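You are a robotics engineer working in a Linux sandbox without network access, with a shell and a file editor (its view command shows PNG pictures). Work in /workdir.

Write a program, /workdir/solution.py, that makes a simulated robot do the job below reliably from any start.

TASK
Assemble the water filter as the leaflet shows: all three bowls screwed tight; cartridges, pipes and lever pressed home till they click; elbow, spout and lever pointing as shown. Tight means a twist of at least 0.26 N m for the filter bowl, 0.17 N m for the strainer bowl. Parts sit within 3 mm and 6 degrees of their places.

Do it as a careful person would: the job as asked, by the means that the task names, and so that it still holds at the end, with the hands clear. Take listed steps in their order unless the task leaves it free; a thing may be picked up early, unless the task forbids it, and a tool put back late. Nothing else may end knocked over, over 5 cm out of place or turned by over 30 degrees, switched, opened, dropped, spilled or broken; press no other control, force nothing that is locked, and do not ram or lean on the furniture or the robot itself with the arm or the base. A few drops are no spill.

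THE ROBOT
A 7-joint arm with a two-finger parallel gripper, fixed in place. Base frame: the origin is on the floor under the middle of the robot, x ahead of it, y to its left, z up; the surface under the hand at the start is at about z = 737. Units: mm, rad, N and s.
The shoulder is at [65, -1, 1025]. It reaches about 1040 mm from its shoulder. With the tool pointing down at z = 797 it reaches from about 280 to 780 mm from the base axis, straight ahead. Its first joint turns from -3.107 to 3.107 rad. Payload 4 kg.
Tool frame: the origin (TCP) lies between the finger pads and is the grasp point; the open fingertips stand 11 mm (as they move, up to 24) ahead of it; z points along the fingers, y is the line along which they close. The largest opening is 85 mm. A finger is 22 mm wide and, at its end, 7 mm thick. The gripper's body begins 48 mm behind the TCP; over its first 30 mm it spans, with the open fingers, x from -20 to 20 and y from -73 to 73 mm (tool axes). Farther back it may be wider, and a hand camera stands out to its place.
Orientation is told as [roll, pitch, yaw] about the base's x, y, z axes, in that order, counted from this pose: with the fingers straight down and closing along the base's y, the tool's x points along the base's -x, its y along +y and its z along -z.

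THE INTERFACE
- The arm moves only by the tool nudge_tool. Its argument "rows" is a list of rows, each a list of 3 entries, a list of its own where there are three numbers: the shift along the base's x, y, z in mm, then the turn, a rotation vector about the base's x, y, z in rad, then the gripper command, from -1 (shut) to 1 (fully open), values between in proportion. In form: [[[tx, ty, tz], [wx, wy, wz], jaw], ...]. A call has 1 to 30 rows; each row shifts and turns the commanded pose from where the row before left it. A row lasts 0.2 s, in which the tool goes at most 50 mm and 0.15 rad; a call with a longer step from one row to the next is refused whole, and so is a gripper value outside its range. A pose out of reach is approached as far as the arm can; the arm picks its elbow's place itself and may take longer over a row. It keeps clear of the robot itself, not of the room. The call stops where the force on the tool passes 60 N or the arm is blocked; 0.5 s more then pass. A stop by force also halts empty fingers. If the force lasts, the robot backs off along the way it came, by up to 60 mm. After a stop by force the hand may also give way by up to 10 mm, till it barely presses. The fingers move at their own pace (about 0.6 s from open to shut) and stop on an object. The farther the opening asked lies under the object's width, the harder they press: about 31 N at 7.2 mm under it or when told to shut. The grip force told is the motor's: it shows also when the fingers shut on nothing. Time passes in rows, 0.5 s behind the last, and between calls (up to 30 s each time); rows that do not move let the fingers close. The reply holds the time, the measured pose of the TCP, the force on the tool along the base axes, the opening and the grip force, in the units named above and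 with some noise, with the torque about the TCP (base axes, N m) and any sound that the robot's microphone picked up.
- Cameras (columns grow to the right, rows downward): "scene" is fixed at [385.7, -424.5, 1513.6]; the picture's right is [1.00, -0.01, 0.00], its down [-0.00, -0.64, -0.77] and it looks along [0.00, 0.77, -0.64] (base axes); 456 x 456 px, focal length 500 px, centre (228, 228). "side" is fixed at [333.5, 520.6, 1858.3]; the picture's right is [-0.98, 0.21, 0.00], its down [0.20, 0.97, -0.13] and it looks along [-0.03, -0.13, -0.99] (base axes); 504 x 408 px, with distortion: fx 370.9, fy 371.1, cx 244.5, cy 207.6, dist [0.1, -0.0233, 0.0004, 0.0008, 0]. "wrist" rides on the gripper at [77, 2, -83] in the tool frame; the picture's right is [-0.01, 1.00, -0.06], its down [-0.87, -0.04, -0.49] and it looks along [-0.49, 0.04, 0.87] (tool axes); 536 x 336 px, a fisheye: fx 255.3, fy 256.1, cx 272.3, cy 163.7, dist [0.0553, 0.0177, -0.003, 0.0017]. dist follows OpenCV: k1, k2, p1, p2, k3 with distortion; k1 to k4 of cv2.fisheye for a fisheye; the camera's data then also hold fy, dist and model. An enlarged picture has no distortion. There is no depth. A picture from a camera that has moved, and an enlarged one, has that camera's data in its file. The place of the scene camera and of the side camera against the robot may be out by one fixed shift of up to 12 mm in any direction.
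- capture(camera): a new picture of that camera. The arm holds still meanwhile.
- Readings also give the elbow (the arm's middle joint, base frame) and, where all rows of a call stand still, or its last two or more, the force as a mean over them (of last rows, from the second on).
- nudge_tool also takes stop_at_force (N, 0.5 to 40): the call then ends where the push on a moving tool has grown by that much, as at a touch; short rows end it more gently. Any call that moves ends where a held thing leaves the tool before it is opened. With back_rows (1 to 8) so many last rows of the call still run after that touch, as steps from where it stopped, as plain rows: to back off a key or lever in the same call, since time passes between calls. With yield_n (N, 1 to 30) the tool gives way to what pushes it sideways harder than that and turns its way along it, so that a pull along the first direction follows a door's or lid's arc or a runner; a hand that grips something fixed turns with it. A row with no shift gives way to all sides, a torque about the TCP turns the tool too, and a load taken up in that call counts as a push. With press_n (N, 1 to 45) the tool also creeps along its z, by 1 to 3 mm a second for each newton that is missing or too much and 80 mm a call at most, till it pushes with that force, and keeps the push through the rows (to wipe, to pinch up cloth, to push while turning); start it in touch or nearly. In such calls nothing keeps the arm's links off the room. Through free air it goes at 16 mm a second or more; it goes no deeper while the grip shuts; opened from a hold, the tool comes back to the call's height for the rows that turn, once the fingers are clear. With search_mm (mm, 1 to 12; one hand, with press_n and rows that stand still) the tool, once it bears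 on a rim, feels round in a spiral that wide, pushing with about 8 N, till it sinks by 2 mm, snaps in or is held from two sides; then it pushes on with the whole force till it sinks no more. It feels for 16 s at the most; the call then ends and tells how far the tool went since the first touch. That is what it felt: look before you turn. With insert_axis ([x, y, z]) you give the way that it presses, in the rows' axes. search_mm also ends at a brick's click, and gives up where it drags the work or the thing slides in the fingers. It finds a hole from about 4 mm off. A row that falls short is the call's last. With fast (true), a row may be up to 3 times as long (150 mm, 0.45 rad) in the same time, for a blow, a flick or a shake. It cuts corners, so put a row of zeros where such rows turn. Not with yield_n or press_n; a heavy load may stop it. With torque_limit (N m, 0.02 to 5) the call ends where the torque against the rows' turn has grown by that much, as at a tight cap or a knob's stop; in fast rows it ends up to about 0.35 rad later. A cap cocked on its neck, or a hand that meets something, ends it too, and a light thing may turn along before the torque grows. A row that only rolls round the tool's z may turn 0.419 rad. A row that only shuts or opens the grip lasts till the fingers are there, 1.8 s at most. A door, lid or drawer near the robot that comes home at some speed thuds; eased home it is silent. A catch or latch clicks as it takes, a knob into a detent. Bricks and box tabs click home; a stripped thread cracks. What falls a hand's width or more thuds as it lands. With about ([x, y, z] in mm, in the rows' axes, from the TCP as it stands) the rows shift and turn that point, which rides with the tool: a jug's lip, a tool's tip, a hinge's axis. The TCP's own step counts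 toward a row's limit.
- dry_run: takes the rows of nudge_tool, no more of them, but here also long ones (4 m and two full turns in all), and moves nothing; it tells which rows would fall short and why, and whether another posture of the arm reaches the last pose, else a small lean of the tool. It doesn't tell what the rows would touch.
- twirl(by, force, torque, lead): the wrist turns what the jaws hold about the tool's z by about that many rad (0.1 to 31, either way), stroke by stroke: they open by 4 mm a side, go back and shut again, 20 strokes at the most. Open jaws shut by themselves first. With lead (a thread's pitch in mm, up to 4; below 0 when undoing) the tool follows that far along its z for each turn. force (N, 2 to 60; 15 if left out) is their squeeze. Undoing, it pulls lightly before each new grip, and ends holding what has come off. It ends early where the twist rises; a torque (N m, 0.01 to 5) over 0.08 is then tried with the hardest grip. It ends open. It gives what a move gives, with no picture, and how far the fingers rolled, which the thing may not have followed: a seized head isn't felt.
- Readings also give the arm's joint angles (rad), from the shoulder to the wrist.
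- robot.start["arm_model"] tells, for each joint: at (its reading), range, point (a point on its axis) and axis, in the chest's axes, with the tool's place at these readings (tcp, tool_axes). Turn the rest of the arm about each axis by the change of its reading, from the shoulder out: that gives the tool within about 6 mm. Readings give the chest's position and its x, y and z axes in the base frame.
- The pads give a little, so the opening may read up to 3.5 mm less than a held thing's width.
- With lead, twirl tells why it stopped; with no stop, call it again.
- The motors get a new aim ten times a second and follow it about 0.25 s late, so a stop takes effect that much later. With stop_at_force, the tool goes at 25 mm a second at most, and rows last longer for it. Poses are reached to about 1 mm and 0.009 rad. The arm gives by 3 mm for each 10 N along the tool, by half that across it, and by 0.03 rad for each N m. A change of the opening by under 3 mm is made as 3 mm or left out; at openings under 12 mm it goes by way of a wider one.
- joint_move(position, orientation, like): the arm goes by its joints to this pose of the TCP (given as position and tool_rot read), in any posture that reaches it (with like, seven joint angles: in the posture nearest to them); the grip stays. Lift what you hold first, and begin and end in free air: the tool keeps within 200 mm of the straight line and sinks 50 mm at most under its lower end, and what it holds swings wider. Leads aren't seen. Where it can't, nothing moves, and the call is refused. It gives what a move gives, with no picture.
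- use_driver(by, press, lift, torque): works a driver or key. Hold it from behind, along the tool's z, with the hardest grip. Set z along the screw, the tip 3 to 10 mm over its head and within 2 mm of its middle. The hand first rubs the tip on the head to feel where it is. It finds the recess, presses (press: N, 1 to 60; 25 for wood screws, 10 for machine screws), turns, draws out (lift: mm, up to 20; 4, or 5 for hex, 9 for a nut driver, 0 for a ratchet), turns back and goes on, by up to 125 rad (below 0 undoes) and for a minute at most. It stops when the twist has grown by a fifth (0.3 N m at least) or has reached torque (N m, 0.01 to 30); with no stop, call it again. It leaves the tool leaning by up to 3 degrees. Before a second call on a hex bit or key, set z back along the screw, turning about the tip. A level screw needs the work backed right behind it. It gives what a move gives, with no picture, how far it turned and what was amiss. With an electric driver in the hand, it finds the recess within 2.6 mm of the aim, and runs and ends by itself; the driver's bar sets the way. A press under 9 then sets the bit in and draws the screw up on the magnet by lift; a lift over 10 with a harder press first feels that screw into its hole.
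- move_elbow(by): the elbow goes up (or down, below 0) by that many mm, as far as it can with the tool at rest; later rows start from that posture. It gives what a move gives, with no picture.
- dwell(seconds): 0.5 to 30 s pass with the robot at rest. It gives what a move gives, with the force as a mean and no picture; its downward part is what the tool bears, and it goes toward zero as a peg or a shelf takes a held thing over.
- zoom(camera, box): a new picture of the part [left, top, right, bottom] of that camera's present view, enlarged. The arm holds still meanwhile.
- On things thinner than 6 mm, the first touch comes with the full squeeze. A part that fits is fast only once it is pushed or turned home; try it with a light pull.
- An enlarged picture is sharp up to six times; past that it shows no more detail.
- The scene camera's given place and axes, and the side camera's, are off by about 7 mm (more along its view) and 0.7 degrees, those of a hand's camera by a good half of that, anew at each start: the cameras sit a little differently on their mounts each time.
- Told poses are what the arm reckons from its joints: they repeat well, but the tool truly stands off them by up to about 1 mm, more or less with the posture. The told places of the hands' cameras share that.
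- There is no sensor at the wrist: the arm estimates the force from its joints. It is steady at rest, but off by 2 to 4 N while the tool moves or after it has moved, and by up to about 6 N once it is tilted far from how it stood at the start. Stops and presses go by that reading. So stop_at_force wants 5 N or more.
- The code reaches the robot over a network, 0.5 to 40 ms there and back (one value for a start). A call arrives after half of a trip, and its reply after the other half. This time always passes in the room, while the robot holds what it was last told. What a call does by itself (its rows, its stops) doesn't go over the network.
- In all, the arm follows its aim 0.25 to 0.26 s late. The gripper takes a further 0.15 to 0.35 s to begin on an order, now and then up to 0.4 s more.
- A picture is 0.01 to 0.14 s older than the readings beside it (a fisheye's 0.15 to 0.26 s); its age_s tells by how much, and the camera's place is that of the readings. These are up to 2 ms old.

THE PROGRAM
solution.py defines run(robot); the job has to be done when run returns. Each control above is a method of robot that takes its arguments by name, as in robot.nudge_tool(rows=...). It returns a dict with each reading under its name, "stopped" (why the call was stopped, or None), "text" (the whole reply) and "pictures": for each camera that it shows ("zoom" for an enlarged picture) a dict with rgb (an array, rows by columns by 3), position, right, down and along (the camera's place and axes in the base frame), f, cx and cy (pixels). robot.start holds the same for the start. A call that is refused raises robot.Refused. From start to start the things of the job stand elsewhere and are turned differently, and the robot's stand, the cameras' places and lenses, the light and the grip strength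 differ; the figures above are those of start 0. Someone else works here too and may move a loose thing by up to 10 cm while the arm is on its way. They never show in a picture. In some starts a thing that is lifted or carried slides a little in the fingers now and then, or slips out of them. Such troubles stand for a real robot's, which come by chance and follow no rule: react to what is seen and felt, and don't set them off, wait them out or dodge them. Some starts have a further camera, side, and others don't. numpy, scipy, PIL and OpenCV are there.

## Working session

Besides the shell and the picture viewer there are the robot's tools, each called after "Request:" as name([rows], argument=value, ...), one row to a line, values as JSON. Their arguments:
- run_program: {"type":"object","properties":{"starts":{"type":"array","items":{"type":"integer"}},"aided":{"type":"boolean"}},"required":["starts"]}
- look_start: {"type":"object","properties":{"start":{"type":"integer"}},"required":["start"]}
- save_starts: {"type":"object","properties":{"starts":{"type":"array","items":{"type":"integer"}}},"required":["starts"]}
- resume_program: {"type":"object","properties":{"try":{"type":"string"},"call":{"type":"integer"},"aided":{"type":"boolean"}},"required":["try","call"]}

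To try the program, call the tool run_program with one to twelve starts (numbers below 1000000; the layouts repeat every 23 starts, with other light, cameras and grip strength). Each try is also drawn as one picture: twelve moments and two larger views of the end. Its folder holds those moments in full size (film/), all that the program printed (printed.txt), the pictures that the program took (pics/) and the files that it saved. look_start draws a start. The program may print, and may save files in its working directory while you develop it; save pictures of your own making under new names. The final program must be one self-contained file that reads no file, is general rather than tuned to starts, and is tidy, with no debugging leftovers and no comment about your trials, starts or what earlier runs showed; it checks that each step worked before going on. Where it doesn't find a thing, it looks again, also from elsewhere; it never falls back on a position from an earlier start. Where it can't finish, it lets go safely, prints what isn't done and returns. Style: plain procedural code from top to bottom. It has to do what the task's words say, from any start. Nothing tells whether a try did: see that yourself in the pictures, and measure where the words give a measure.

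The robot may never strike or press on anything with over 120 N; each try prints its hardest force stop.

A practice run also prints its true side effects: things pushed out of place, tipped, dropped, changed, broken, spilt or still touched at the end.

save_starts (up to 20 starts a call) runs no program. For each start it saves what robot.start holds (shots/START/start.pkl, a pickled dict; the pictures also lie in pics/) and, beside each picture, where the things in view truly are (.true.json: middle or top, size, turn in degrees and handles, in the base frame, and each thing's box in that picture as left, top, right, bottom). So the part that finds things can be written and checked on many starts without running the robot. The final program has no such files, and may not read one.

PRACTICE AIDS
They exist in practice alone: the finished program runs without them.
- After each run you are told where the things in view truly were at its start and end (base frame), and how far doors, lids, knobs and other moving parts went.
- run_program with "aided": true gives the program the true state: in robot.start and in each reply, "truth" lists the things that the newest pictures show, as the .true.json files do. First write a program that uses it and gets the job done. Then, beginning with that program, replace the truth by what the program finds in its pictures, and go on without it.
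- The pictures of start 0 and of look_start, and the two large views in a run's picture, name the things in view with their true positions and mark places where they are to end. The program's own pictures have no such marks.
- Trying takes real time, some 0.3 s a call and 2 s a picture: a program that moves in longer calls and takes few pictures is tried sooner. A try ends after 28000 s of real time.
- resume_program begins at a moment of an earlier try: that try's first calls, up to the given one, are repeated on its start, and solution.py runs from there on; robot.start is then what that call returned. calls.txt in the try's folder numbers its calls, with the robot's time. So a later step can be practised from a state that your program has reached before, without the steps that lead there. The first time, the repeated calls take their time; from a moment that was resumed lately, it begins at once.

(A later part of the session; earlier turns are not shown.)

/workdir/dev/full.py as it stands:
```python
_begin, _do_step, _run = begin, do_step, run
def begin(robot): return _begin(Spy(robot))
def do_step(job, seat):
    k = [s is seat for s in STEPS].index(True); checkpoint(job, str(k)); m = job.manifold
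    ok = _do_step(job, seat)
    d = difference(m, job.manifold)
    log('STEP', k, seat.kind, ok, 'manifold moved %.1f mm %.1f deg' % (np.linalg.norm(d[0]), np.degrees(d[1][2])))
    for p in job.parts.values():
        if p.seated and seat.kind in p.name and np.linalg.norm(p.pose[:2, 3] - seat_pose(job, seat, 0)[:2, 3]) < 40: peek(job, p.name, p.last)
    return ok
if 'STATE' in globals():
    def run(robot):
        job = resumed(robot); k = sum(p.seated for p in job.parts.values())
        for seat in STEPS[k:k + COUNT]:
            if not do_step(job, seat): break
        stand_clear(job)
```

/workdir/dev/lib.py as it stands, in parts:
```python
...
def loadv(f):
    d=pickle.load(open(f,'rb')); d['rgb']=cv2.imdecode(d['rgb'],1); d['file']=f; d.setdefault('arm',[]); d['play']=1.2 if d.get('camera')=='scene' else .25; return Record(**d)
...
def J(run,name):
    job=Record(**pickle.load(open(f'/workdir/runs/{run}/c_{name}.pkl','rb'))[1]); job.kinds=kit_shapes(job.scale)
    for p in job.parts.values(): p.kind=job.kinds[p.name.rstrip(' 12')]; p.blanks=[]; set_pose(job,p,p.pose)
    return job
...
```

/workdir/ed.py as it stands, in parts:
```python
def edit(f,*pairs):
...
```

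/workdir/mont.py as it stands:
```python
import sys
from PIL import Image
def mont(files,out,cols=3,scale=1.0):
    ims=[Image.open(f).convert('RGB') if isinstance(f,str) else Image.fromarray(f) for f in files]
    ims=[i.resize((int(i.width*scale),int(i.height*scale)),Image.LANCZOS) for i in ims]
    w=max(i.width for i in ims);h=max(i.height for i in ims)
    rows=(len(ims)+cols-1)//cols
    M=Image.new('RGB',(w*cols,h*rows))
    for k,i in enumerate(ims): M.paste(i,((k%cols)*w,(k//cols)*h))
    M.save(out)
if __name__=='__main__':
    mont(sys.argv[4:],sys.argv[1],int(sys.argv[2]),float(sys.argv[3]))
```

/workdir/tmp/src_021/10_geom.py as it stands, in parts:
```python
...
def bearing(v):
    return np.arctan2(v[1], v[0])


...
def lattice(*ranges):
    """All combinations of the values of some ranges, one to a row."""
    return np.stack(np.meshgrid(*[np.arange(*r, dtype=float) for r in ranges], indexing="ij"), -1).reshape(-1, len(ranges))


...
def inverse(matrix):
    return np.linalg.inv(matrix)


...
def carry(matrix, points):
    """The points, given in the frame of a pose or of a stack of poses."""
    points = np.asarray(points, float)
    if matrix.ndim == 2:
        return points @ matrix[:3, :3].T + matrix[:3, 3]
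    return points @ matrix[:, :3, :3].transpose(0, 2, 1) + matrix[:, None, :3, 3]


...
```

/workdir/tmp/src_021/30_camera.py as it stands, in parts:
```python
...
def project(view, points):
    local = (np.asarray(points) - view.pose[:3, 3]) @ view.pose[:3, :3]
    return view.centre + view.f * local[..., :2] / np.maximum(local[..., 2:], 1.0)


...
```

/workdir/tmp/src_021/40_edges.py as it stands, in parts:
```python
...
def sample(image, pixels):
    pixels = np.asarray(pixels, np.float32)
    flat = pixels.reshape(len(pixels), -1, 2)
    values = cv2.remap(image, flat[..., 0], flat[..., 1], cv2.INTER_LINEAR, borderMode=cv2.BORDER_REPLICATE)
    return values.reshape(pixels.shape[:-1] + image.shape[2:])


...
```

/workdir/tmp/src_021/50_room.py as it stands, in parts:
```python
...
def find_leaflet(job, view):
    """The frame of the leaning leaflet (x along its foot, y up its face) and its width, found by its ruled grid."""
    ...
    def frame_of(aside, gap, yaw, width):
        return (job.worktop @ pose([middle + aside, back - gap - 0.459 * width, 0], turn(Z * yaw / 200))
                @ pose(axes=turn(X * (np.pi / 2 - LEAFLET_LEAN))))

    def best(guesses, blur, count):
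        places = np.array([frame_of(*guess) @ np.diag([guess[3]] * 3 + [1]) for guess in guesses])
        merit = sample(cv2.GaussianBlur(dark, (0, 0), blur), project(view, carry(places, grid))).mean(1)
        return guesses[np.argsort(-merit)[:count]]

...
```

```bash
cd /workdir && sed -n '/^def set_leaflet/,/^def face_worktop/p' src/50_room.py; cat > dev/x6.py <<'E'
import sys,re; sys.path.insert(0,'/workdir/dev')
from lib import *
from multiprocessing import Pool
def one(d):
    run=os.path.basename(d); job=J(run,'0')
    v=[v for v in (loadv(f) for f in sorted(glob.glob(d+'/v00[0-5]*.pkl'))) if v.tag.startswith('learn_room')][-1]
    face,w=find_leaflet(job,v)
    g=np.stack(np.meshgrid(np.linspace(-.5,.5,400)*w,np.linspace(.72,0,288)*w,[0.]),-1)[:,:,0]
    return sample(v.rgb,project(v,carry(face,g))).astype('u1')
D=sorted(glob.glob('/workdir/runs/02[01]_*'))
with Pool(8) as p: I=p.map(one,D)
G=[cv2.GaussianBlur(i.mean(2),(0,0),2)-cv2.GaussianBlur(i.mean(2),(0,0),12) for i in I]; G=[g/g.std() for g in G]; M=np.median(G,0)
for d,g in zip(D,G):
    c=[np.corrcoef(g[y:y+72,x:x+100].ravel(),M[y:y+72,x:x+100].ravel())[0,1] for y in range(0,288,72) for x in range(0,400,100)]
    print(d[-2:],'%.2f/%.2f'%(np.mean(c),min(c)),end='  ')
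cv2.imwrite('tmp/a.png',np.hstack([I[0],I[14],I[20]])[...,::-1])
E
OMP_NUM_THREADS=1 python dev/x6.py; ./build.sh dev/harness.py dev/full.py
```

```text
def set_leaflet(job, face, width, spare):
    job.solids["leaflet"] = [box(face, [-0.505 * width - spare, -20, -0.7 * width],
                                 [0.505 * width + spare, 0.73 * width + spare, spare])]
    job.screens = [box(face, [-0.505 * width, 0, -3], [0.505 * width, 0.73 * width, 0]),
                   box(pose(face[:3, 3], frame(Z, face[:3, 0])), [-0.505 * width, 0, 0], [0.505 * width, 0.46 * width, 3])]


def face_worktop(job):
46 0.97/0.65  47 0.99/0.98  48 0.99/0.97  49 0.98/0.74  50 0.99/0.90  51 0.99/0.94  52 0.98/0.91  53 0.98/0.82  54 0.99/0.97  55 0.98/0.85  56 0.95/0.77  57 0.98/0.86  12 0.99/0.98  13 0.98/0.95  14 0.98/0.80  15 0.99/0.96  16 0.99/0.97  17 0.22/-0.30  18 0.98/0.72  19 0.96/0.90  21 0.99/0.98  22 0.97/0.63  69 0.99/0.90  2250 solution.py
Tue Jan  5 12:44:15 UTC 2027
```

View /workdir/tmp/a.png

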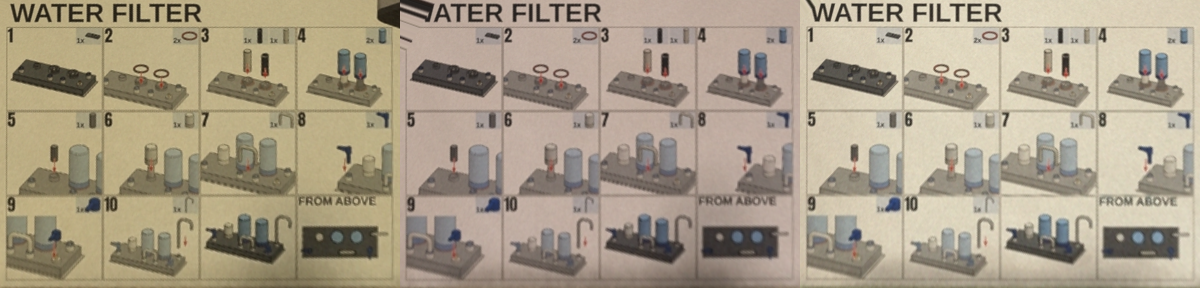

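```bash
cd /workdir && sed -n '/^def find_worktop/,/^def on_worktop/p' src/50_room.py; sed -n 1,13p src/50_room.py; cat > dev/x7.py <<'E'
import sys,re; sys.path.insert(0,'/workdir/dev')
from lib import *
run='021_start17'; d='/workdir/runs/'+run; job=J(run,'0')
v=[v for v in (loadv(f) for f in sorted(glob.glob(d+'/v00[0-5]*.pkl'))) if v.tag.startswith('learn_room')][-1]
face,w=find_leaflet(job,v); print(face,w, carry(face,[0,.365*w,0]), np.degrees(bearing(face[:3,0])), inverse(job.screens[0].into)[:3,3])
im=v.rgb.copy(); c=project(v,carry(face,np.array([[-.505,0,0],[.505,0,0],[.505,.73,0],[-.505,.73,0]])*w))
cv2.polylines(im,[c.astype('i4')],True,(0,255,0)); cv2.imwrite('tmp/a.png',im[...,::-1])
E
OMP_NUM_THREADS=1 python dev/x7.py
```

```text
def find_worktop(job, views):
    """The worktop's frame (x along its front edge, y to the wall), and its extent in that frame."""
    def profiles(where):
        sums = np.zeros((3, 400, 640))
        for view in views:
            flat, seen = top_view(view, where, (-640, -400), (640, 400), 2.0)
            seen = cv2.erode(seen.astype(np.uint8), np.ones((3, 3))) / (flat[..., 0] + 25)
            back, right = np.gradient(flat, axis=(0, 1))
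            sums += np.clip([back[..., 0] / 3, np.linalg.norm(back, axis=2), np.linalg.norm(right, axis=2)] * seen,
                            -0.1, 0.1)
        return sums[0, :, 110:530].sum(1), sums[1, :, 110:530].sum(1), sums[2, 130:310].sum(0)

    frames = [job.worktop @ pose(axes=turn(Z * angle)) for angle in np.arange(-0.3, 0.3, 0.012)]
    where = max(frames, key=lambda f: profiles(f)[0][:160].max())
    rise, across, along = profiles(where)
    front = rise[:160].argmax()
    back = front + 205 + across[front + 205:front + 245].argmax()
    left, right = 45 + along[45:115].argmax(), 510 + along[510:585].argmax()
    return where, np.array([[left * 2 - 640, front * 2 - 400], [right * 2 - 640, back * 2 - 400]], float)


def find_leaflet(job, view):
    """The frame of the leaning leaflet (x along its foot, y up its face) and its width, found by its ruled grid."""
    light = tints(view)[..., 0]
    dark = np.minimum(cv2.morphologyEx(light, cv2.MORPH_BLACKHAT, np.ones((5, 5))) / (light + 25), 0.04)
    grid = [[x, y, 0] for x in np.linspace(-0.483, 0.483, 5) for y in np.linspace(0.04, 0.64, 25)]
    grid += [[x, y, 0] for y in np.linspace(0.03, 0.652, 4) for x in np.linspace(-0.47, 0.47, 36)]
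    middle, back = job.extent[:, 0].mean(), job.extent[1, 1]

    def frame_of(aside, gap, yaw, width):
        return (job.worktop @ pose([middle + aside, back - gap - 0.459 * width, 0], turn(Z * yaw / 200))
                @ pose(axes=turn(X * (np.pi / 2 - LEAFLET_LEAN))))

    def best(guesses, blur, count):
        places = np.array([frame_of(*guess) @ np.diag([guess[3]] * 3 + [1]) for guess in guesses])
        merit = sample(cv2.GaussianBlur(dark, (0, 0), blur), project(view, carry(places, grid))).mean(1)
        return guesses[np.argsort(-merit)[:count]]

    guesses = best(lattice((-24, 50, 6), (-12, 36, 6), (-14, 15, 7), (372, 460, 12)), 2.5, 12)
    for step in (3.0, 1.5, 1.0):
        guesses = best((guesses[:, None] + lattice(*[(-1, 2, 1)] * 4) * step).reshape(-1, 4), step / 2, 4)
    return frame_of(*guesses[0]), guesses[0, 3]


def on_worktop(job, along, back, up=0.0):
# ---------------------------------------------------------------- the manifold and the room

BLUER, LIGHTER = np.array([0.0, 0.0, -1.0]), np.array([1.0, 0.0, 0.0])
COLLETS = np.array([[-128.4, -36.1, 53.0], [0.8, -43.0, 53.0], [56.8, -43.0, 53.0], [133.85, 34.2, 53.0]])
NECKS = np.array([[-12.3, 22.05, 48.8], [69.75, 22.05, 48.8]])
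STRAINER_NECK = np.array([-87.4, 22.05, 44.7])
VALVE = np.array([125.85, -32.0, 37.9])
DECK = 32.7
LEAFLET_LEAN = 0.52
LANDMARKS = ([(place, 9.4, BLUER) for place in COLLETS] + [(place - 0.4 * Z, 5.0, LIGHTER) for place in NECKS]
             + [(place, 22.2, LIGHTER) for place in NECKS] + [(STRAINER_NECK, 14.2, LIGHTER), (VALVE, 11.9, LIGHTER)])


[[  0.78   0.31  -0.54 423.68]
 [ -0.63   0.39  -0.68 413.17]
 [  0.     0.87   0.5  737.62]
 [  0.     0.     0.     1.  ]] 399.0 [468.91 469.65 864.  ] -38.685633792267176 [469.72 470.67 863.26]
```

View /workdir/tmp/a.png

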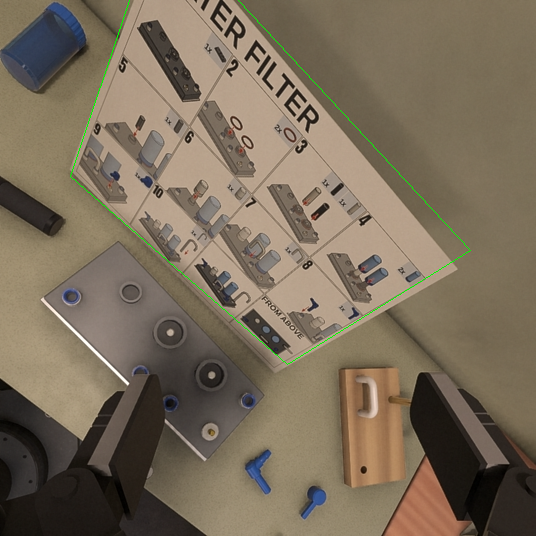

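```bash
cd /workdir && cat > dev/x7.py <<'E'
import sys,re; sys.path.insert(0,'/workdir/dev')
from lib import *
from multiprocessing import Pool
src=open('/workdir/src/50_room.py').read(); src=src[src.index('def find_leaflet'):src.index('def on_worktop')]
src=src.replace('return frame_of(*guesses[0]), guesses[0, 3]','return guesses[0], sample(cv2.GaussianBlur(dark,(0,0),.5),project(view,carry(frame_of(*guesses[0])@np.diag([guesses[0,3]]*3+[1]),grid))).mean()')
exec(src.replace('find_leaflet','old'))
exec(src.replace('find_leaflet','new').replace('(-24, 50, 6), (-12, 36, 6), (-14, 15, 7), (372, 460, 12)), 2.5, 12','(-42, 62, 6), (-30, 60, 6), (-28, 29, 7), (360, 472, 12)), 2.5, 80').replace('step / 2, 4','step / 2, 40').replace('(3.0, 1.5, 1.0)','(3.0, 2.0, 1.5, 1.0)'))
def one(d):
    run=os.path.basename(d); job=J(run,'0')
    v=[v for v in (loadv(f) for f in sorted(glob.glob(d+'/v00[0-5]*.pkl'))) if v.tag.startswith('learn_room')][-1]
    a=old(job,v); t=time.time(); b=new(job,v)
    return '%s top %.1f man %.1f ext %s old %s %.3f new %s %.3f %.0fs'%(run[-2:],np.degrees(bearing(job.worktop[:3,0])),(np.degrees(bearing(job.manifold[:3,0]))+90)%180-90,job.extent.ravel().astype(int),a[0].round().astype(int),a[1],b[0].round().astype(int),b[1],time.time()-t)
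with Pool(8) as p: print('\n'.join(p.map(one,sorted(glob.glob('/workdir/runs/02[01]_*')))))
E
OMP_NUM_THREADS=1 python dev/x7.py 2>&1 | tail -25 | tr -s ' '; grep -n -A8 "^def sample" src/*.py
```

```text
Still running in the background as job /tmp/bash_jobs.1000/d7b752097eb2 (pid 9307).
```

```bash
cd /workdir; J=/tmp/bash_jobs.1000/d7b752097eb2; cat $J/rc $J/stdout 2>&1 | head -40; ps aux --sort=-rss | head -6 | cut -c1-130; free -g | head -2; nproc
```

```text
cat: /tmp/bash_jobs.1000/d7b752097eb2/rc: No such file or directory
USER       PID %CPU %MEM    VSZ   RSS TTY      STAT START   TIME COMMAND
               total        used        free      shared  buff/cache   available
Mem:               3           0           3           0           0           3
2
```

```bash
cd /workdir && kill -- -$(cat /tmp/bash_jobs.1000/d7b752097eb2/pid); grep -h -A6 "^def sample" src/*.py; python3 - <<'E'
s=open('/workdir/dev/x7.py').read()
s=s.replace("src=src.replace('return frame_of","src=src.replace('merit = sample(cv2.GaussianBlur(dark, (0, 0), blur), project(view, carry(places, grid))).mean(1)','soft=cv2.GaussianBlur(dark, (0, 0), blur); merit = np.concatenate([sample(soft, project(view, carry(p, grid))).mean(1) for p in np.array_split(places,30)])')\nsrc=src.replace('return frame_of")
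s=s.replace("with Pool(8) as p: print('\\n'.join(p.map(one,","print('\\n'.join(map(one,")
open('/workdir/dev/x7.py','w').write(s)
E
OMP_NUM_THREADS=1 timeout 400 python dev/x7.py 2>&1 | tail -25 | tr -s ' '
```

```text
def sample(image, pixels):
    pixels = np.asarray(pixels, np.float32)
    flat = pixels.reshape(len(pixels), -1, 2)
    values = cv2.remap(image, flat[..., 0], flat[..., 1], cv2.INTER_LINEAR, borderMode=cv2.BORDER_REPLICATE)
    return values.reshape(pixels.shape[:-1] + image.shape[2:])


46 top -41.1 man -44.5 ext [-482 -146 462 306] old [ 18 12 -11 394] 0.026 new [ 18 13 -10 394] 0.026 1s
47 top -40.9 man -38.8 ext [-478 -154 468 292] old [ 8 6 2 388] 0.027 new [ 8 6 2 388] 0.027 1s
48 top -39.8 man -39.8 ext [-470 -170 476 278] old [ -4 5 0 418] 0.024 new [ -4 5 0 418] 0.024 1s
49 top -46.9 man -46.9 ext [-484 -168 456 284] old [ 1 6 2 426] 0.027 new [ 1 7 2 426] 0.027 1s
50 top -44.9 man -46.3 ext [-470 -168 470 280] old [ -1 3 0 428] 0.026 new [ -1 4 1 427] 0.026 1s
51 top -45.8 man -45.8 ext [-470 -170 476 280] old [ -2 5 0 423] 0.025 new [ -2 5 0 423] 0.026 1s
52 top -41.8 man -41.8 ext [-458 -160 494 292] old [ -3 12 -2 404] 0.027 new [ -2 12 0 404] 0.027 1s
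53 top -40.3 man -40.9 ext [-496 -152 452 298] old [ 3 12 6 418] 0.026 new [ 3 12 6 418] 0.026 1s
54 top -43.1 man -42.4 ext [-510 -156 434 288] old [ 4 3 0 414] 0.027 new [ 4 3 -1 414] 0.027 1s
55 top -50.5 man -38.8 ext [-468 -140 472 306] old [ 18 2 2 402] 0.026 new [ 18 2 2 402] 0.026 1s
56 top -43.0 man -43.0 ext [-470 -170 476 276] old [ -3 2 0 432] 0.027 new [ -4 1 0 432] 0.027 1s
57 top -45.8 man -45.8 ext [-470 -170 470 282] old [ -2 6 0 428] 0.026 new [ -1 7 0 428] 0.027 1s
12 top -51.8 man -53.8 ext [-460 -170 484 280] old [ 2 14 -2 388] 0.026 new [ 2 14 -2 388] 0.026 1s
13 top -48.4 man -51.9 ext [-480 -162 462 284] old [ -2 4 -3 410] 0.026 new [ -2 4 -3 410] 0.026 1s
14 top -42.5 man -40.4 ext [-470 -146 470 302] old [ 6 18 12 399] 0.025 new [ 6 19 12 399] 0.025 1s
15 top -41.6 man -41.6 ext [-470 -170 468 282] old [ 0 6 0 432] 0.026 new [ 0 6 0 432] 0.027 1s
16 top -37.9 man -29.0 ext [-510 -124 432 326] old [-16 17 2 417] 0.024 new [-16 18 2 417] 0.024 1s
17 top -40.5 man -45.4 ext [-488 -144 452 302] old [-26 16 6 399] 0.018 new [-34 27 -8 396] 0.026 1s
18 top -41.1 man -34.9 ext [-442 -140 498 308] old [-22 11 -4 402] 0.027 new [-22 12 -3 402] 0.027 1s
19 top -47.4 man -46.0 ext [-462 -166 486 284] old [ 0 12 0 404] 0.028 new [ 1 12 0 404] 0.028 1s
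21 top -43.9 man -45.3 ext [-500 -138 438 312] old [ 10 14 7 420] 0.026 new [ 10 14 6 420] 0.027 1s
22 top -45.2 man -45.2 ext [-470 -170 476 276] old [ -3 0 0 432] 0.026 new [ -3 0 0 432] 0.026 1s
69 top -41.0 man -44.5 ext [-482 -144 462 306] old [ 18 12 -11 394] 0.026 new [ 18 12 -11 394] 0.026 1s
```

```bash
cd /workdir && python3 - <<'P'
exec(open('ed.py').read())
edit('src/50_room.py',
(('''        merit = sample(cv2.GaussianBlur(dark, (0, 0), blur)''','''    return frame_of(*guesses[0])'''),
'''        soft = cv2.GaussianBlur(dark, (0, 0), blur)
        merit = [sample(soft, project(view, carry(some, grid))).mean(1) for some in np.array_split(places, 30)]
        return guesses[np.argsort(-np.concatenate(merit))[:count]]

    guesses = best(lattice((-60, 61, 6), (-24, 60, 6), (-28, 29, 7), (360, 472, 12)), 2.5, 80)
    for step in (3.0, 2.0, 1.5, 1.0):
        guesses = best((guesses[:, None] + lattice(*[(-1, 2, 1)] * 4) * step).reshape(-1, 4), step / 2, 40)
'''))
P
sed -i 's/with Pool(8) as p: I=p.map(one,D)/I=list(map(one,D))/' dev/x6.py; OMP_NUM_THREADS=1 timeout 300 python dev/x6.py; ./build.sh dev/harness.py dev/full.py; python -c "import solution"; rm -f log.txt fits.pkl
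```

```text
46 0.97/0.67  47 1.00/0.99  48 0.99/0.97  49 0.98/0.76  50 0.99/0.90  51 0.99/0.94  52 0.99/0.97  53 0.98/0.81  54 1.00/0.99  55 0.98/0.87  56 0.97/0.79  57 0.98/0.86  12 0.99/0.95  13 0.98/0.94  14 0.99/0.82  15 0.99/0.97  16 0.99/0.96  17 0.98/0.74  18 0.97/0.73  19 0.97/0.93  21 1.00/0.98  22 0.97/0.64  69 0.99/0.90  2251 solution.py
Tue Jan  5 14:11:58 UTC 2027
```

Request:
run_program(starts=[43,31,32,33,34,35,36,37,38,39,40,41])

```text
start 43: the program ran to its end; ended at 1792 s after 792 calls; force stops 0; side effects: none; picture: runs/025_start43/film.png
truly, at the start (base frame, mm): filter manifold middle [467.0, 364.0, 761.0], turned -48.0 degrees; seal ring middle [149.0, 589.0, 750.0], turned -54.0 degrees; seal ring middle [199.0, 520.0, 750.0], turned -54.0 degrees; strainer gauze middle [350.0, 294.0, 756.0], turned 5.0 degrees; white cartridge middle [372.0, 706.0, 750.0], turned -145.0 degrees; black cartridge middle [247.0, 614.0, 750.0], turned -179.0 degrees; filter bowl middle [161.0, 712.0, 762.0], turned 38.0 degrees; filter bowl middle [277.0, 803.0, 762.0], turned 85.0 degrees; strainer bowl middle [574.0, 146.0, 753.0], turned -19.0 degrees; link pipe middle [675.0, 154.0, 771.0], turned 127.0 degrees; inlet elbow middle [805.0, 276.0, 740.0], turned -124.0 degrees; curved spout middle [756.0, 159.0, 818.0], turned -53.0 degrees; tap lever middle [545.0, 79.0, 744.0], turned -110.0 degrees; seal rest middle [174.0, 554.0, 741.0], turned -54.0 degrees; leaflet middle [598.0, 482.0, 870.0], turned -48.0 degrees
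truly, at the end (base frame, mm): filter manifold middle [467.0, 363.0, 761.0], turned -48.0 degrees; seal ring middle [475.0, 388.0, 770.0], turned -59.0 degrees; seal ring middle [532.0, 324.0, 770.0], turned -58.0 degrees; strainer gauze middle [424.0, 446.0, 790.0], turned 16.0 degrees; white cartridge middle [475.0, 388.0, 817.0], turned 166.0 degrees; black cartridge middle [532.0, 325.0, 817.0], turned -108.0 degrees; filter bowl middle [532.0, 325.0, 828.0], turned 137.0 degrees; filter bowl middle [475.0, 388.0, 828.0], turned -121.0 degrees; strainer bowl middle [423.0, 445.0, 797.0], turned -84.0 degrees; link pipe middle [454.0, 311.0, 801.0], turned 132.0 degrees; inlet elbow middle [341.0, 448.0, 797.0], turned -48.0 degrees; curved spout middle [607.0, 259.0, 849.0], turned -49.0 degrees; tap lever middle [518.0, 235.0, 785.0], turned -48.0 degrees; pipe rack middle [731.0, 131.0, 745.0], turned -53.0 degrees; leaflet middle [598.0, 482.0, 870.0], turned -48.0 degrees
The water filter is assembled.

start 31: the program ran to its end; ended at 1641 s after 757 calls; force stops 0; side effects: none; picture: runs/025_start31/film.png
truly, at the start (base frame, mm): filter manifold middle [466.0, 260.0, 773.0], turned -42.0 degrees; seal ring middle [148.0, 425.0, 760.0], turned -39.0 degrees; seal ring middle [223.0, 365.0, 760.0], turned -39.0 degrees; strainer gauze middle [457.0, 110.0, 769.0], turned -124.0 degrees; white cartridge middle [268.0, 458.0, 762.0], turned 160.0 degrees; black cartridge middle [208.0, 686.0, 762.0], turned 8.0 degrees; filter bowl middle [202.0, 541.0, 774.0], turned 45.0 degrees; filter bowl middle [323.0, 608.0, 774.0], turned 43.0 degrees; strainer bowl middle [845.0, 188.0, 765.0], turned -95.0 degrees; link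 pipe middle [655.0, 111.0, 784.0], turned 133.0 degrees; inlet elbow middle [763.0, 240.0, 752.0], turned -126.0 degrees; curved spout middle [738.0, 124.0, 833.0], turned -47.0 degrees; tap lever middle [628.0, 5.0, 756.0], turned 4.0 degrees; seal rest middle [186.0, 395.0, 752.0], turned -39.0 degrees; leaflet middle [572.0, 423.0, 876.0], turned -43.0 degrees
truly, at the end (base frame, mm): filter manifold middle [467.0, 261.0, 773.0], turned -42.0 degrees; seal ring middle [473.0, 287.0, 783.0], turned -35.0 degrees; seal ring middle [539.0, 228.0, 783.0], turned -35.0 degrees; strainer gauze middle [414.0, 342.0, 804.0], turned -32.0 degrees; white cartridge middle [473.0, 287.0, 832.0], turned 137.0 degrees; black cartridge middle [538.0, 227.0, 832.0], turned -117.0 degrees; filter bowl middle [538.0, 227.0, 843.0], turned -11.0 degrees; filter bowl middle [473.0, 287.0, 843.0], turned -175.0 degrees; strainer bowl middle [414.0, 341.0, 811.0], turned 30.0 degrees; link pipe middle [459.0, 206.0, 815.0], turned 138.0 degrees; inlet elbow middle [328.0, 335.0, 811.0], turned -43.0 degrees; curved spout middle [623.0, 167.0, 865.0], turned -43.0 degrees; tap lever middle [534.0, 133.0, 798.0], turned -42.0 degrees; pipe rack middle [715.0, 94.0, 757.0], turned -47.0 degrees; leaflet middle [572.0, 423.0, 876.0], turned -43.0 degrees
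The water filter is assembled.

start 32: the program ran to its end; ended at 1772 s after 763 calls; force stops 0; side effects: none; picture: runs/025_start32/film.png
truly, at the start (base frame, mm): filter manifold middle [481.0, 197.0, 767.0], turned -39.0 degrees; seal ring middle [220.0, 421.0, 756.0], turned -50.0 degrees; seal ring middle [277.0, 353.0, 756.0], turned -50.0 degrees; strainer gauze middle [450.0, 99.0, 762.0], turned -68.0 degrees; white cartridge middle [165.0, 506.0, 757.0], turned -132.0 degrees; black cartridge middle [325.0, 671.0, 757.0], turned 164.0 degrees; filter bowl middle [303.0, 538.0, 768.0], turned -26.0 degrees; filter bowl middle [382.0, 403.0, 768.0], turned 31.0 degrees; strainer bowl middle [616.0, -34.0, 759.0], turned -121.0 degrees; link pipe middle [705.0, -10.0, 776.0], turned 140.0 degrees; inlet elbow middle [833.0, 106.0, 747.0], turned -123.0 degrees; curved spout middle [780.0, 11.0, 822.0], turned -40.0 degrees; tap lever middle [682.0, -139.0, 751.0], turned 23.0 degrees; seal rest middle [249.0, 387.0, 747.0], turned -50.0 degrees; burner cap middle [34.0, 561.0, 747.0], turned -42.0 degrees; drip dish middle [110.0, 652.0, 749.0], turned -98.0 degrees
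truly, at the end (base frame, mm): filter manifold middle [481.0, 197.0, 767.0], turned -39.0 degrees; seal ring middle [485.0, 222.0, 775.0], turned -44.0 degrees; seal ring middle [549.0, 170.0, 775.0], turned -59.0 degrees; strainer gauze middle [427.0, 269.0, 795.0], turned 88.0 degrees; white cartridge middle [486.0, 221.0, 821.0], turned 127.0 degrees; black cartridge middle [549.0, 170.0, 821.0], turned -99.0 degrees; filter bowl middle [549.0, 170.0, 831.0], turned -91.0 degrees; filter bowl middle [486.0, 221.0, 831.0], turned 148.0 degrees; strainer bowl middle [427.0, 268.0, 801.0], turned 61.0 degrees; link pipe middle [477.0, 146.0, 805.0], turned 141.0 degrees; inlet elbow middle [349.0, 258.0, 801.0], turned -39.0 degrees; curved spout middle [631.0, 120.0, 852.0], turned -39.0 degrees; tap lever middle [550.0, 83.0, 790.0], turned -39.0 degrees; pipe rack middle [762.0, -19.0, 751.0], turned -40.0 degrees; leaflet middle [657.0, 316.0, 868.0], turned -50.0 degrees
The water filter is assembled.

start 33: the program ran to its end; ended at 1825 s after 811 calls; force stops 0; side effects: none; picture: runs/025_start33/film.png
truly, at the start (base frame, mm): filter manifold middle [406.0, 265.0, 762.0], turned -43.0 degrees; seal ring middle [85.0, 498.0, 752.0], turned -52.0 degrees; seal ring middle [144.0, 422.0, 752.0], turned -52.0 degrees; strainer gauze middle [426.0, 114.0, 757.0], turned 62.0 degrees; white cartridge middle [353.0, 168.0, 752.0], turned -52.0 degrees; black cartridge middle [153.0, 562.0, 752.0], turned 47.0 degrees; filter bowl middle [326.0, 619.0, 763.0], turned -62.0 degrees; filter bowl middle [227.0, 532.0, 763.0], turned -31.0 degrees; strainer bowl middle [529.0, 11.0, 754.0], turned -150.0 degrees; link pipe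 middle [643.0, 64.0, 771.0], turned 142.0 degrees; inlet elbow middle [767.0, 186.0, 742.0], turned 162.0 degrees; curved spout middle [716.0, 88.0, 816.0], turned -38.0 degrees; tap lever middle [687.0, -63.0, 746.0], turned -49.0 degrees; seal rest middle [115.0, 460.0, 743.0], turned -52.0 degrees; leaflet middle [527.0, 394.0, 873.0], turned -43.0 degrees
truly, at the end (base frame, mm): filter manifold middle [406.0, 265.0, 762.0], turned -43.0 degrees; seal ring middle [471.0, 234.0, 770.0], turned -53.0 degrees; seal ring middle [412.0, 288.0, 770.0], turned -53.0 degrees; strainer gauze middle [359.0, 339.0, 790.0], turned -86.0 degrees; white cartridge middle [412.0, 289.0, 815.0], turned 123.0 degrees; black cartridge middle [471.0, 234.0, 815.0], turned -58.0 degrees; filter bowl middle [471.0, 234.0, 825.0], turned -143.0 degrees; filter bowl middle [412.0, 289.0, 825.0], turned 44.0 degrees; strainer bowl middle [359.0, 339.0, 796.0], turned 103.0 degrees; link pipe middle [398.0, 215.0, 800.0], turned 137.0 degrees; inlet elbow middle [281.0, 334.0, 796.0], turned -44.0 degrees; curved spout middle [548.0, 178.0, 846.0], turned -43.0 degrees; tap lever middle [466.0, 148.0, 784.0], turned -43.0 degrees; pipe rack middle [699.0, 57.0, 747.0], turned -38.0 degrees; leaflet middle [527.0, 394.0, 873.0], turned -43.0 degrees
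The water filter is assembled.

start 34: the program ran to its end; ended at 1683 s after 757 calls; force stops 0; side effects: none; picture: runs/025_start34/film.png
truly, at the start (base frame, mm): filter manifold middle [513.0, 240.0, 760.0], turned -46.0 degrees; seal ring middle [218.0, 409.0, 748.0], turned -22.0 degrees; seal ring middle [306.0, 374.0, 748.0], turned -22.0 degrees; strainer gauze middle [664.0, 66.0, 755.0], turned -180.0 degrees; white cartridge middle [304.0, 497.0, 749.0], turned 148.0 degrees; black cartridge middle [434.0, 142.0, 749.0], turned 100.0 degrees; filter bowl middle [441.0, 550.0, 761.0], turned -140.0 degrees; filter bowl middle [334.0, 634.0, 761.0], turned 52.0 degrees; strainer bowl middle [694.0, -90.0, 752.0], turned -38.0 degrees; link pipe middle [743.0, 52.0, 770.0], turned 121.0 degrees; inlet elbow middle [626.0, -30.0, 739.0], turned -64.0 degrees; curved spout middle [824.0, 48.0, 818.0], turned -59.0 degrees; tap lever middle [876.0, 145.0, 743.0], turned 134.0 degrees; leaflet middle [639.0, 363.0, 868.0], turned -46.0 degrees; pipe rack middle [796.0, 23.0, 744.0], turned -59.0 degrees
truly, at the end (base frame, mm): filter manifold middle [513.0, 240.0, 760.0], turned -46.0 degrees; seal ring middle [521.0, 265.0, 769.0], turned -21.0 degrees; seal ring middle [581.0, 203.0, 769.0], turned -24.0 degrees; strainer gauze middle [467.0, 321.0, 790.0], turned 120.0 degrees; white cartridge middle [521.0, 265.0, 816.0], turned -106.0 degrees; black cartridge middle [580.0, 204.0, 816.0], turned -121.0 degrees; filter bowl middle [521.0, 265.0, 827.0], turned 143.0 degrees; filter bowl middle [580.0, 204.0, 827.0], turned -25.0 degrees; strainer bowl middle [466.0, 321.0, 796.0], turned -164.0 degrees; link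 pipe middle [502.0, 187.0, 800.0], turned 134.0 degrees; inlet elbow middle [383.0, 320.0, 796.0], turned -46.0 degrees; curved spout middle [659.0, 141.0, 849.0], turned -46.0 degrees; tap lever middle [570.0, 112.0, 784.0], turned -45.0 degrees; leaflet middle [639.0, 363.0, 868.0], turned -46.0 degrees; pipe rack middle [796.0, 23.0, 744.0], turned -59.0 degrees
The water filter is assembled.

start 35: the program ran to its end; ended at 1626 s after 727 calls; force stops 0; side effects: none; picture: runs/025_start35/film.png
truly, at the start (base frame, mm): filter manifold middle [498.0, 262.0, 773.0], turned -53.0 degrees; seal ring middle [259.0, 474.0, 765.0], turned -76.0 degrees; seal ring middle [281.0, 389.0, 765.0], turned -76.0 degrees; strainer gauze middle [604.0, 85.0, 768.0], turned 137.0 degrees; white cartridge middle [296.0, 285.0, 763.0], turned -16.0 degrees; black cartridge middle [411.0, 184.0, 763.0], turned -33.0 degrees; filter bowl middle [373.0, 515.0, 773.0], turned 141.0 degrees; filter bowl middle [393.0, 668.0, 773.0], turned -69.0 degrees; strainer bowl middle [677.0, -35.0, 765.0], turned -132.0 degrees; link pipe middle [703.0, 37.0, 781.0], turned 132.0 degrees; inlet elbow middle [536.0, 32.0, 754.0], turned -21.0 degrees; curved spout middle [776.0, 47.0, 825.0], turned -48.0 degrees; tap lever middle [654.0, -119.0, 757.0], turned 62.0 degrees; yellow tray middle [677.0, -425.0, 762.0], turned -54.0 degrees; pipe rack middle [755.0, 21.0, 758.0], turned -48.0 degrees
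truly, at the end (base frame, mm): filter manifold middle [498.0, 263.0, 773.0], turned -53.0 degrees; seal ring middle [508.0, 284.0, 780.0], turned -69.0 degrees; seal ring middle [554.0, 223.0, 780.0], turned -69.0 degrees; strainer gauze middle [467.0, 341.0, 799.0], turned 113.0 degrees; white cartridge middle [508.0, 285.0, 823.0], turned -69.0 degrees; black cartridge middle [554.0, 223.0, 823.0], turned -65.0 degrees; filter bowl middle [508.0, 285.0, 834.0], turned -14.0 degrees; filter bowl middle [554.0, 223.0, 834.0], turned -57.0 degrees; strainer bowl middle [466.0, 341.0, 805.0], turned -114.0 degrees; link pipe middle [482.0, 217.0, 809.0], turned 126.0 degrees; inlet elbow middle [392.0, 350.0, 805.0], turned -54.0 degrees; curved spout middle [617.0, 157.0, 853.0], turned -53.0 degrees; tap lever middle [534.0, 142.0, 794.0], turned -54.0 degrees; pipe rack middle [754.0, 21.0, 758.0], turned -48.0 degrees; leaflet middle [646.0, 360.0, 871.0], turned -52.0 degrees
The water filter is assembled.

start 36: the program ran to its end; ended at 1949 s after 889 calls; force stops 0; side effects: none; picture: runs/025_start36/film.png
truly, at the start (base frame, mm): filter manifold middle [580.0, 220.0, 772.0], turned -52.0 degrees; seal ring middle [247.0, 443.0, 762.0], turned -45.0 degrees; seal ring middle [316.0, 375.0, 762.0], turned -45.0 degrees; strainer gauze middle [664.0, -44.0, 768.0], turned 165.0 degrees; white cartridge middle [376.0, 301.0, 762.0], turned 35.0 degrees; black cartridge middle [431.0, 204.0, 762.0], turned -125.0 degrees; filter bowl middle [483.0, 544.0, 773.0], turned 127.0 degrees; filter bowl middle [332.0, 543.0, 773.0], turned 143.0 degrees; strainer bowl middle [908.0, -94.0, 765.0], turned 114.0 degrees; link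 pipe middle [723.0, 6.0, 781.0], turned 132.0 degrees; inlet elbow middle [894.0, 75.0, 753.0], turned 147.0 degrees; curved spout middle [797.0, 16.0, 825.0], turned -48.0 degrees; tap lever middle [752.0, -152.0, 757.0], turned -138.0 degrees; pipe rack middle [776.0, -10.0, 757.0], turned -48.0 degrees
truly, at the end (base frame, mm): filter manifold middle [574.0, 216.0, 772.0], turned -67.0 degrees; seal ring middle [589.0, 235.0, 780.0], turned -67.0 degrees; seal ring middle [620.0, 163.0, 780.0], turned -65.0 degrees; strainer gauze middle [561.0, 300.0, 799.0], turned 112.0 degrees; white cartridge middle [589.0, 235.0, 824.0], turned -82.0 degrees; black cartridge middle [619.0, 163.0, 824.0], turned -97.0 degrees; filter bowl middle [619.0, 163.0, 834.0], turned 130.0 degrees; filter bowl middle [589.0, 235.0, 834.0], turned 160.0 degrees; strainer bowl middle [560.0, 300.0, 805.0], turned -86.0 degrees; link pipe middle [547.0, 174.0, 809.0], turned 113.0 degrees; inlet elbow middle [490.0, 327.0, 805.0], turned -71.0 degrees; curved spout middle [665.0, 83.0, 854.0], turned -68.0 degrees; tap lever middle [581.0, 88.0, 794.0], turned -67.0 degrees; pipe rack middle [776.0, -10.0, 757.0], turned -48.0 degrees; leaflet middle [722.0, 353.0, 877.0], turned -49.0 degrees
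The water filter is assembled.

start 37: the program ran to its end; ended at 1647 s after 735 calls; force stops 0; side effects: none; picture: runs/025_start37/film.png
truly, at the start (base frame, mm): filter manifold middle [356.0, 292.0, 760.0], turned 140.0 degrees; seal ring middle [60.0, 451.0, 751.0], turned -43.0 degrees; seal ring middle [122.0, 393.0, 751.0], turned -43.0 degrees; strainer gauze middle [464.0, 122.0, 756.0], turned 97.0 degrees; white cartridge middle [69.0, 575.0, 750.0], turned 173.0 degrees; black cartridge middle [102.0, 704.0, 750.0], turned 133.0 degrees; filter bowl middle [198.0, 502.0, 761.0], turned 129.0 degrees; filter bowl middle [240.0, 613.0, 761.0], turned 104.0 degrees; strainer bowl middle [526.0, 134.0, 753.0], turned 104.0 degrees; link pipe middle [641.0, 178.0, 769.0], turned 123.0 degrees; inlet elbow middle [617.0, 81.0, 741.0], turned -176.0 degrees; curved spout middle [717.0, 176.0, 814.0], turned -57.0 degrees; tap lever middle [453.0, 62.0, 745.0], turned 60.0 degrees; leaflet middle [485.0, 433.0, 861.0], turned -39.0 degrees; seal rest middle [91.0, 422.0, 742.0], turned -43.0 degrees
truly, at the end (base frame, mm): filter manifold middle [357.0, 293.0, 760.0], turned 139.0 degrees; seal ring middle [353.0, 269.0, 769.0], turned -67.0 degrees; seal ring middle [293.0, 320.0, 769.0], turned -51.0 degrees; strainer gauze middle [408.0, 222.0, 788.0], turned 102.0 degrees; white cartridge middle [352.0, 269.0, 813.0], turned -71.0 degrees; black cartridge middle [292.0, 320.0, 813.0], turned -176.0 degrees; filter bowl middle [352.0, 269.0, 823.0], turned -26.0 degrees; filter bowl middle [292.0, 320.0, 823.0], turned -147.0 degrees; strainer bowl middle [408.0, 222.0, 794.0], turned -163.0 degrees; link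 pipe middle [363.0, 342.0, 798.0], turned 139.0 degrees; inlet elbow middle [484.0, 230.0, 794.0], turned 140.0 degrees; curved spout middle [214.0, 371.0, 843.0], turned 140.0 degrees; tap lever middle [294.0, 405.0, 783.0], turned 140.0 degrees; seal rest middle [91.0, 422.0, 742.0], turned -43.0 degrees; leaflet middle [485.0, 433.0, 861.0], turned -39.0 degrees; burner cap middle [-118.0, 585.0, 742.0], turned -46.0 degrees
The water filter is assembled.

start 38: the program ran to its end; ended at 1677 s after 764 calls; force stops 0; side effects: none; picture: runs/025_start38/film.png
truly, at the start (base frame, mm): filter manifold middle [526.0, 255.0, 760.0], turned -42.0 degrees; seal ring middle [168.0, 440.0, 749.0], turned -26.0 degrees; seal ring middle [249.0, 401.0, 749.0], turned -26.0 degrees; strainer gauze middle [419.0, 212.0, 755.0], turned -133.0 degrees; white cartridge middle [257.0, 504.0, 749.0], turned -55.0 degrees; black cartridge middle [321.0, 286.0, 749.0], turned 107.0 degrees; filter bowl middle [349.0, 512.0, 760.0], turned 149.0 degrees; filter bowl middle [371.0, 639.0, 760.0], turned -16.0 degrees; strainer bowl middle [608.0, 22.0, 751.0], turned -1.0 degrees; link pipe middle [793.0, 130.0, 769.0], turned 133.0 degrees; inlet elbow middle [754.0, -14.0, 739.0], turned 107.0 degrees; curved spout middle [874.0, 142.0, 817.0], turned -47.0 degrees; tap lever middle [670.0, -61.0, 743.0], turned -67.0 degrees; seal rest middle [209.0, 421.0, 739.0], turned -26.0 degrees; leaflet middle [643.0, 388.0, 869.0], turned -42.0 degrees
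truly, at the end (base frame, mm): filter manifold middle [526.0, 255.0, 760.0], turned -42.0 degrees; seal ring middle [596.0, 223.0, 768.0], turned -21.0 degrees; seal ring middle [531.0, 281.0, 768.0], turned -22.0 degrees; strainer gauze middle [474.0, 333.0, 789.0], turned -26.0 degrees; white cartridge middle [532.0, 281.0, 816.0], turned 123.0 degrees; black cartridge middle [596.0, 224.0, 816.0], turned -87.0 degrees; filter bowl middle [596.0, 224.0, 827.0], turned 10.0 degrees; filter bowl middle [532.0, 281.0, 827.0], turned -154.0 degrees; strainer bowl middle [474.0, 333.0, 796.0], turned 106.0 degrees; link pipe middle [519.0, 202.0, 800.0], turned 138.0 degrees; inlet elbow middle [391.0, 326.0, 796.0], turned -42.0 degrees; curved spout middle [679.0, 166.0, 849.0], turned -42.0 degrees; tap lever middle [592.0, 132.0, 784.0], turned -42.0 degrees; leaflet middle [643.0, 388.0, 869.0], turned -42.0 degrees; pipe rack middle [851.0, 112.0, 743.0], turned -47.0 degrees
The water filter is assembled.

start 39: the program ran to its end; ended at 1789 s after 785 calls; force stops 0; side effects: none; picture: runs/025_start39/film.png
truly, at the start (base frame, mm): filter manifold middle [467.0, 258.0, 773.0], turned 151.0 degrees; seal ring middle [108.0, 474.0, 761.0], turned -49.0 degrees; seal ring middle [170.0, 401.0, 761.0], turned -49.0 degrees; strainer gauze middle [632.0, 33.0, 768.0], turned 29.0 degrees; white cartridge middle [166.0, 531.0, 763.0], turned -60.0 degrees; black cartridge middle [250.0, 435.0, 763.0], turned -56.0 degrees; filter bowl middle [269.0, 562.0, 774.0], turned -41.0 degrees; filter bowl middle [324.0, 707.0, 774.0], turned -23.0 degrees; strainer bowl middle [818.0, 266.0, 765.0], turned -44.0 degrees; link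 pipe middle [679.0, 128.0, 783.0], turned 156.0 degrees; inlet elbow middle [694.0, -7.0, 752.0], turned -20.0 degrees; curved spout middle [747.0, 170.0, 830.0], turned -24.0 degrees; tap lever middle [779.0, -68.0, 757.0], turned -37.0 degrees; seal rest middle [139.0, 438.0, 752.0], turned -49.0 degrees; leaflet middle [554.0, 460.0, 878.0], turned -38.0 degrees
truly, at the end (base frame, mm): filter manifold middle [467.0, 258.0, 773.0], turned 151.0 degrees; seal ring middle [393.0, 272.0, 782.0], turned -50.0 degrees; seal ring middle [467.0, 231.0, 782.0], turned -50.0 degrees; strainer gauze middle [533.0, 194.0, 802.0], turned 30.0 degrees; white cartridge middle [466.0, 232.0, 829.0], turned -89.0 degrees; black cartridge middle [393.0, 273.0, 829.0], turned 151.0 degrees; filter bowl middle [466.0, 232.0, 840.0], turned -161.0 degrees; filter bowl middle [393.0, 273.0, 840.0], turned 60.0 degrees; strainer bowl middle [534.0, 194.0, 809.0], turned 56.0 degrees; link pipe middle [462.0, 311.0, 813.0], turned -29.0 degrees; inlet elbow middle [612.0, 219.0, 809.0], turned 152.0 degrees; curved spout middle [301.0, 311.0, 861.0], turned 150.0 degrees; tap lever middle [377.0, 362.0, 797.0], turned 151.0 degrees; seal rest middle [139.0, 438.0, 752.0], turned -49.0 degrees; leaflet middle [554.0, 460.0, 878.0], turned -38.0 degrees
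The water filter is assembled.

start 40: the program ran to its end; ended at 1664 s after 782 calls; force stops 0; side effects: none; picture: runs/025_start40/film.png
truly, at the start (base frame, mm): filter manifold middle [390.0, 307.0, 762.0], turned -45.0 degrees; seal ring middle [52.0, 493.0, 752.0], turned -48.0 degrees; seal ring middle [113.0, 425.0, 752.0], turned -48.0 degrees; strainer gauze middle [373.0, 162.0, 758.0], turned 3.0 degrees; white cartridge middle [120.0, 540.0, 752.0], turned -31.0 degrees; black cartridge middle [219.0, 485.0, 752.0], turned -31.0 degrees; filter bowl middle [230.0, 698.0, 763.0], turned -121.0 degrees; filter bowl middle [62.0, 617.0, 763.0], turned -167.0 degrees; strainer bowl middle [558.0, 20.0, 755.0], turned 121.0 degrees; link pipe middle [694.0, 238.0, 771.0], turned 91.0 degrees; inlet elbow middle [540.0, 136.0, 743.0], turned -146.0 degrees; curved spout middle [755.0, 198.0, 814.0], turned -89.0 degrees; tap lever middle [609.0, 86.0, 747.0], turned -48.0 degrees
truly, at the end (base frame, mm): filter manifold middle [393.0, 309.0, 762.0], turned -47.0 degrees; seal ring middle [400.0, 331.0, 770.0], turned -50.0 degrees; seal ring middle [452.0, 275.0, 770.0], turned -50.0 degrees; strainer gauze middle [353.0, 383.0, 789.0], turned 122.0 degrees; white cartridge middle [400.0, 331.0, 812.0], turned 133.0 degrees; black cartridge middle [452.0, 276.0, 812.0], turned -92.0 degrees; filter bowl middle [452.0, 276.0, 823.0], turned -43.0 degrees; filter bowl middle [400.0, 331.0, 823.0], turned 152.0 degrees; strainer bowl middle [352.0, 383.0, 794.0], turned -171.0 degrees; link pipe middle [382.0, 262.0, 798.0], turned 133.0 degrees; inlet elbow middle [278.0, 383.0, 794.0], turned -48.0 degrees; curved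 spout middle [522.0, 218.0, 842.0], turned -47.0 degrees; tap lever middle [442.0, 194.0, 784.0], turned -47.0 degrees; pipe rack middle [722.0, 192.0, 747.0], turned -89.0 degrees; leaflet middle [473.0, 478.0, 863.0], turned -43.0 degrees
The water filter is assembled.

start 41: the program ran to its end; ended at 1696 s after 771 calls; force stops 0; side effects: none; picture: runs/025_start41/film.png
truly, at the start (base frame, mm): filter manifold middle [423.0, 221.0, 762.0], turned -35.0 degrees; seal ring middle [116.0, 381.0, 754.0], turned -45.0 degrees; seal ring middle [182.0, 315.0, 754.0], turned -45.0 degrees; strainer gauze middle [774.0, -66.0, 758.0], turned 110.0 degrees; white cartridge middle [166.0, 450.0, 753.0], turned -21.0 degrees; black cartridge middle [307.0, 446.0, 753.0], turned 69.0 degrees; filter bowl middle [331.0, 588.0, 763.0], turned -8.0 degrees; filter bowl middle [194.0, 560.0, 763.0], turned -3.0 degrees; strainer bowl middle [624.0, -28.0, 755.0], turned -159.0 degrees; link pipe middle [769.0, 83.0, 771.0], turned 141.0 degrees; inlet elbow middle [659.0, -117.0, 743.0], turned 43.0 degrees; curved spout middle [840.0, 105.0, 815.0], turned -39.0 degrees; tap lever middle [443.0, 75.0, 747.0], turned -143.0 degrees; leaflet middle [563.0, 370.0, 865.0], turned -42.0 degrees
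truly, at the end (base frame, mm): filter manifold middle [422.0, 221.0, 762.0], turned -36.0 degrees; seal ring middle [425.0, 245.0, 770.0], turned -66.0 degrees; seal ring middle [489.0, 199.0, 770.0], turned -51.0 degrees; strainer gauze middle [368.0, 287.0, 790.0], turned 104.0 degrees; white cartridge middle [425.0, 245.0, 814.0], turned -51.0 degrees; black cartridge middle [488.0, 199.0, 814.0], turned -66.0 degrees; filter bowl middle [425.0, 245.0, 824.0], turned 64.0 degrees; filter bowl middle [488.0, 199.0, 824.0], turned -154.0 degrees; strainer bowl middle [367.0, 287.0, 795.0], turned 150.0 degrees; link pipe middle [420.0, 172.0, 799.0], turned 144.0 degrees; inlet elbow middle [292.0, 273.0, 795.0], turned -35.0 degrees; curved spout middle [569.0, 155.0, 844.0], turned -37.0 degrees; tap lever middle [494.0, 116.0, 784.0], turned -36.0 degrees; leaflet middle [563.0, 370.0, 865.0], turned -42.0 degrees; pipe rack middle [823.0, 75.0, 748.0], turned -38.0 degrees
The water filter is assembled.
```

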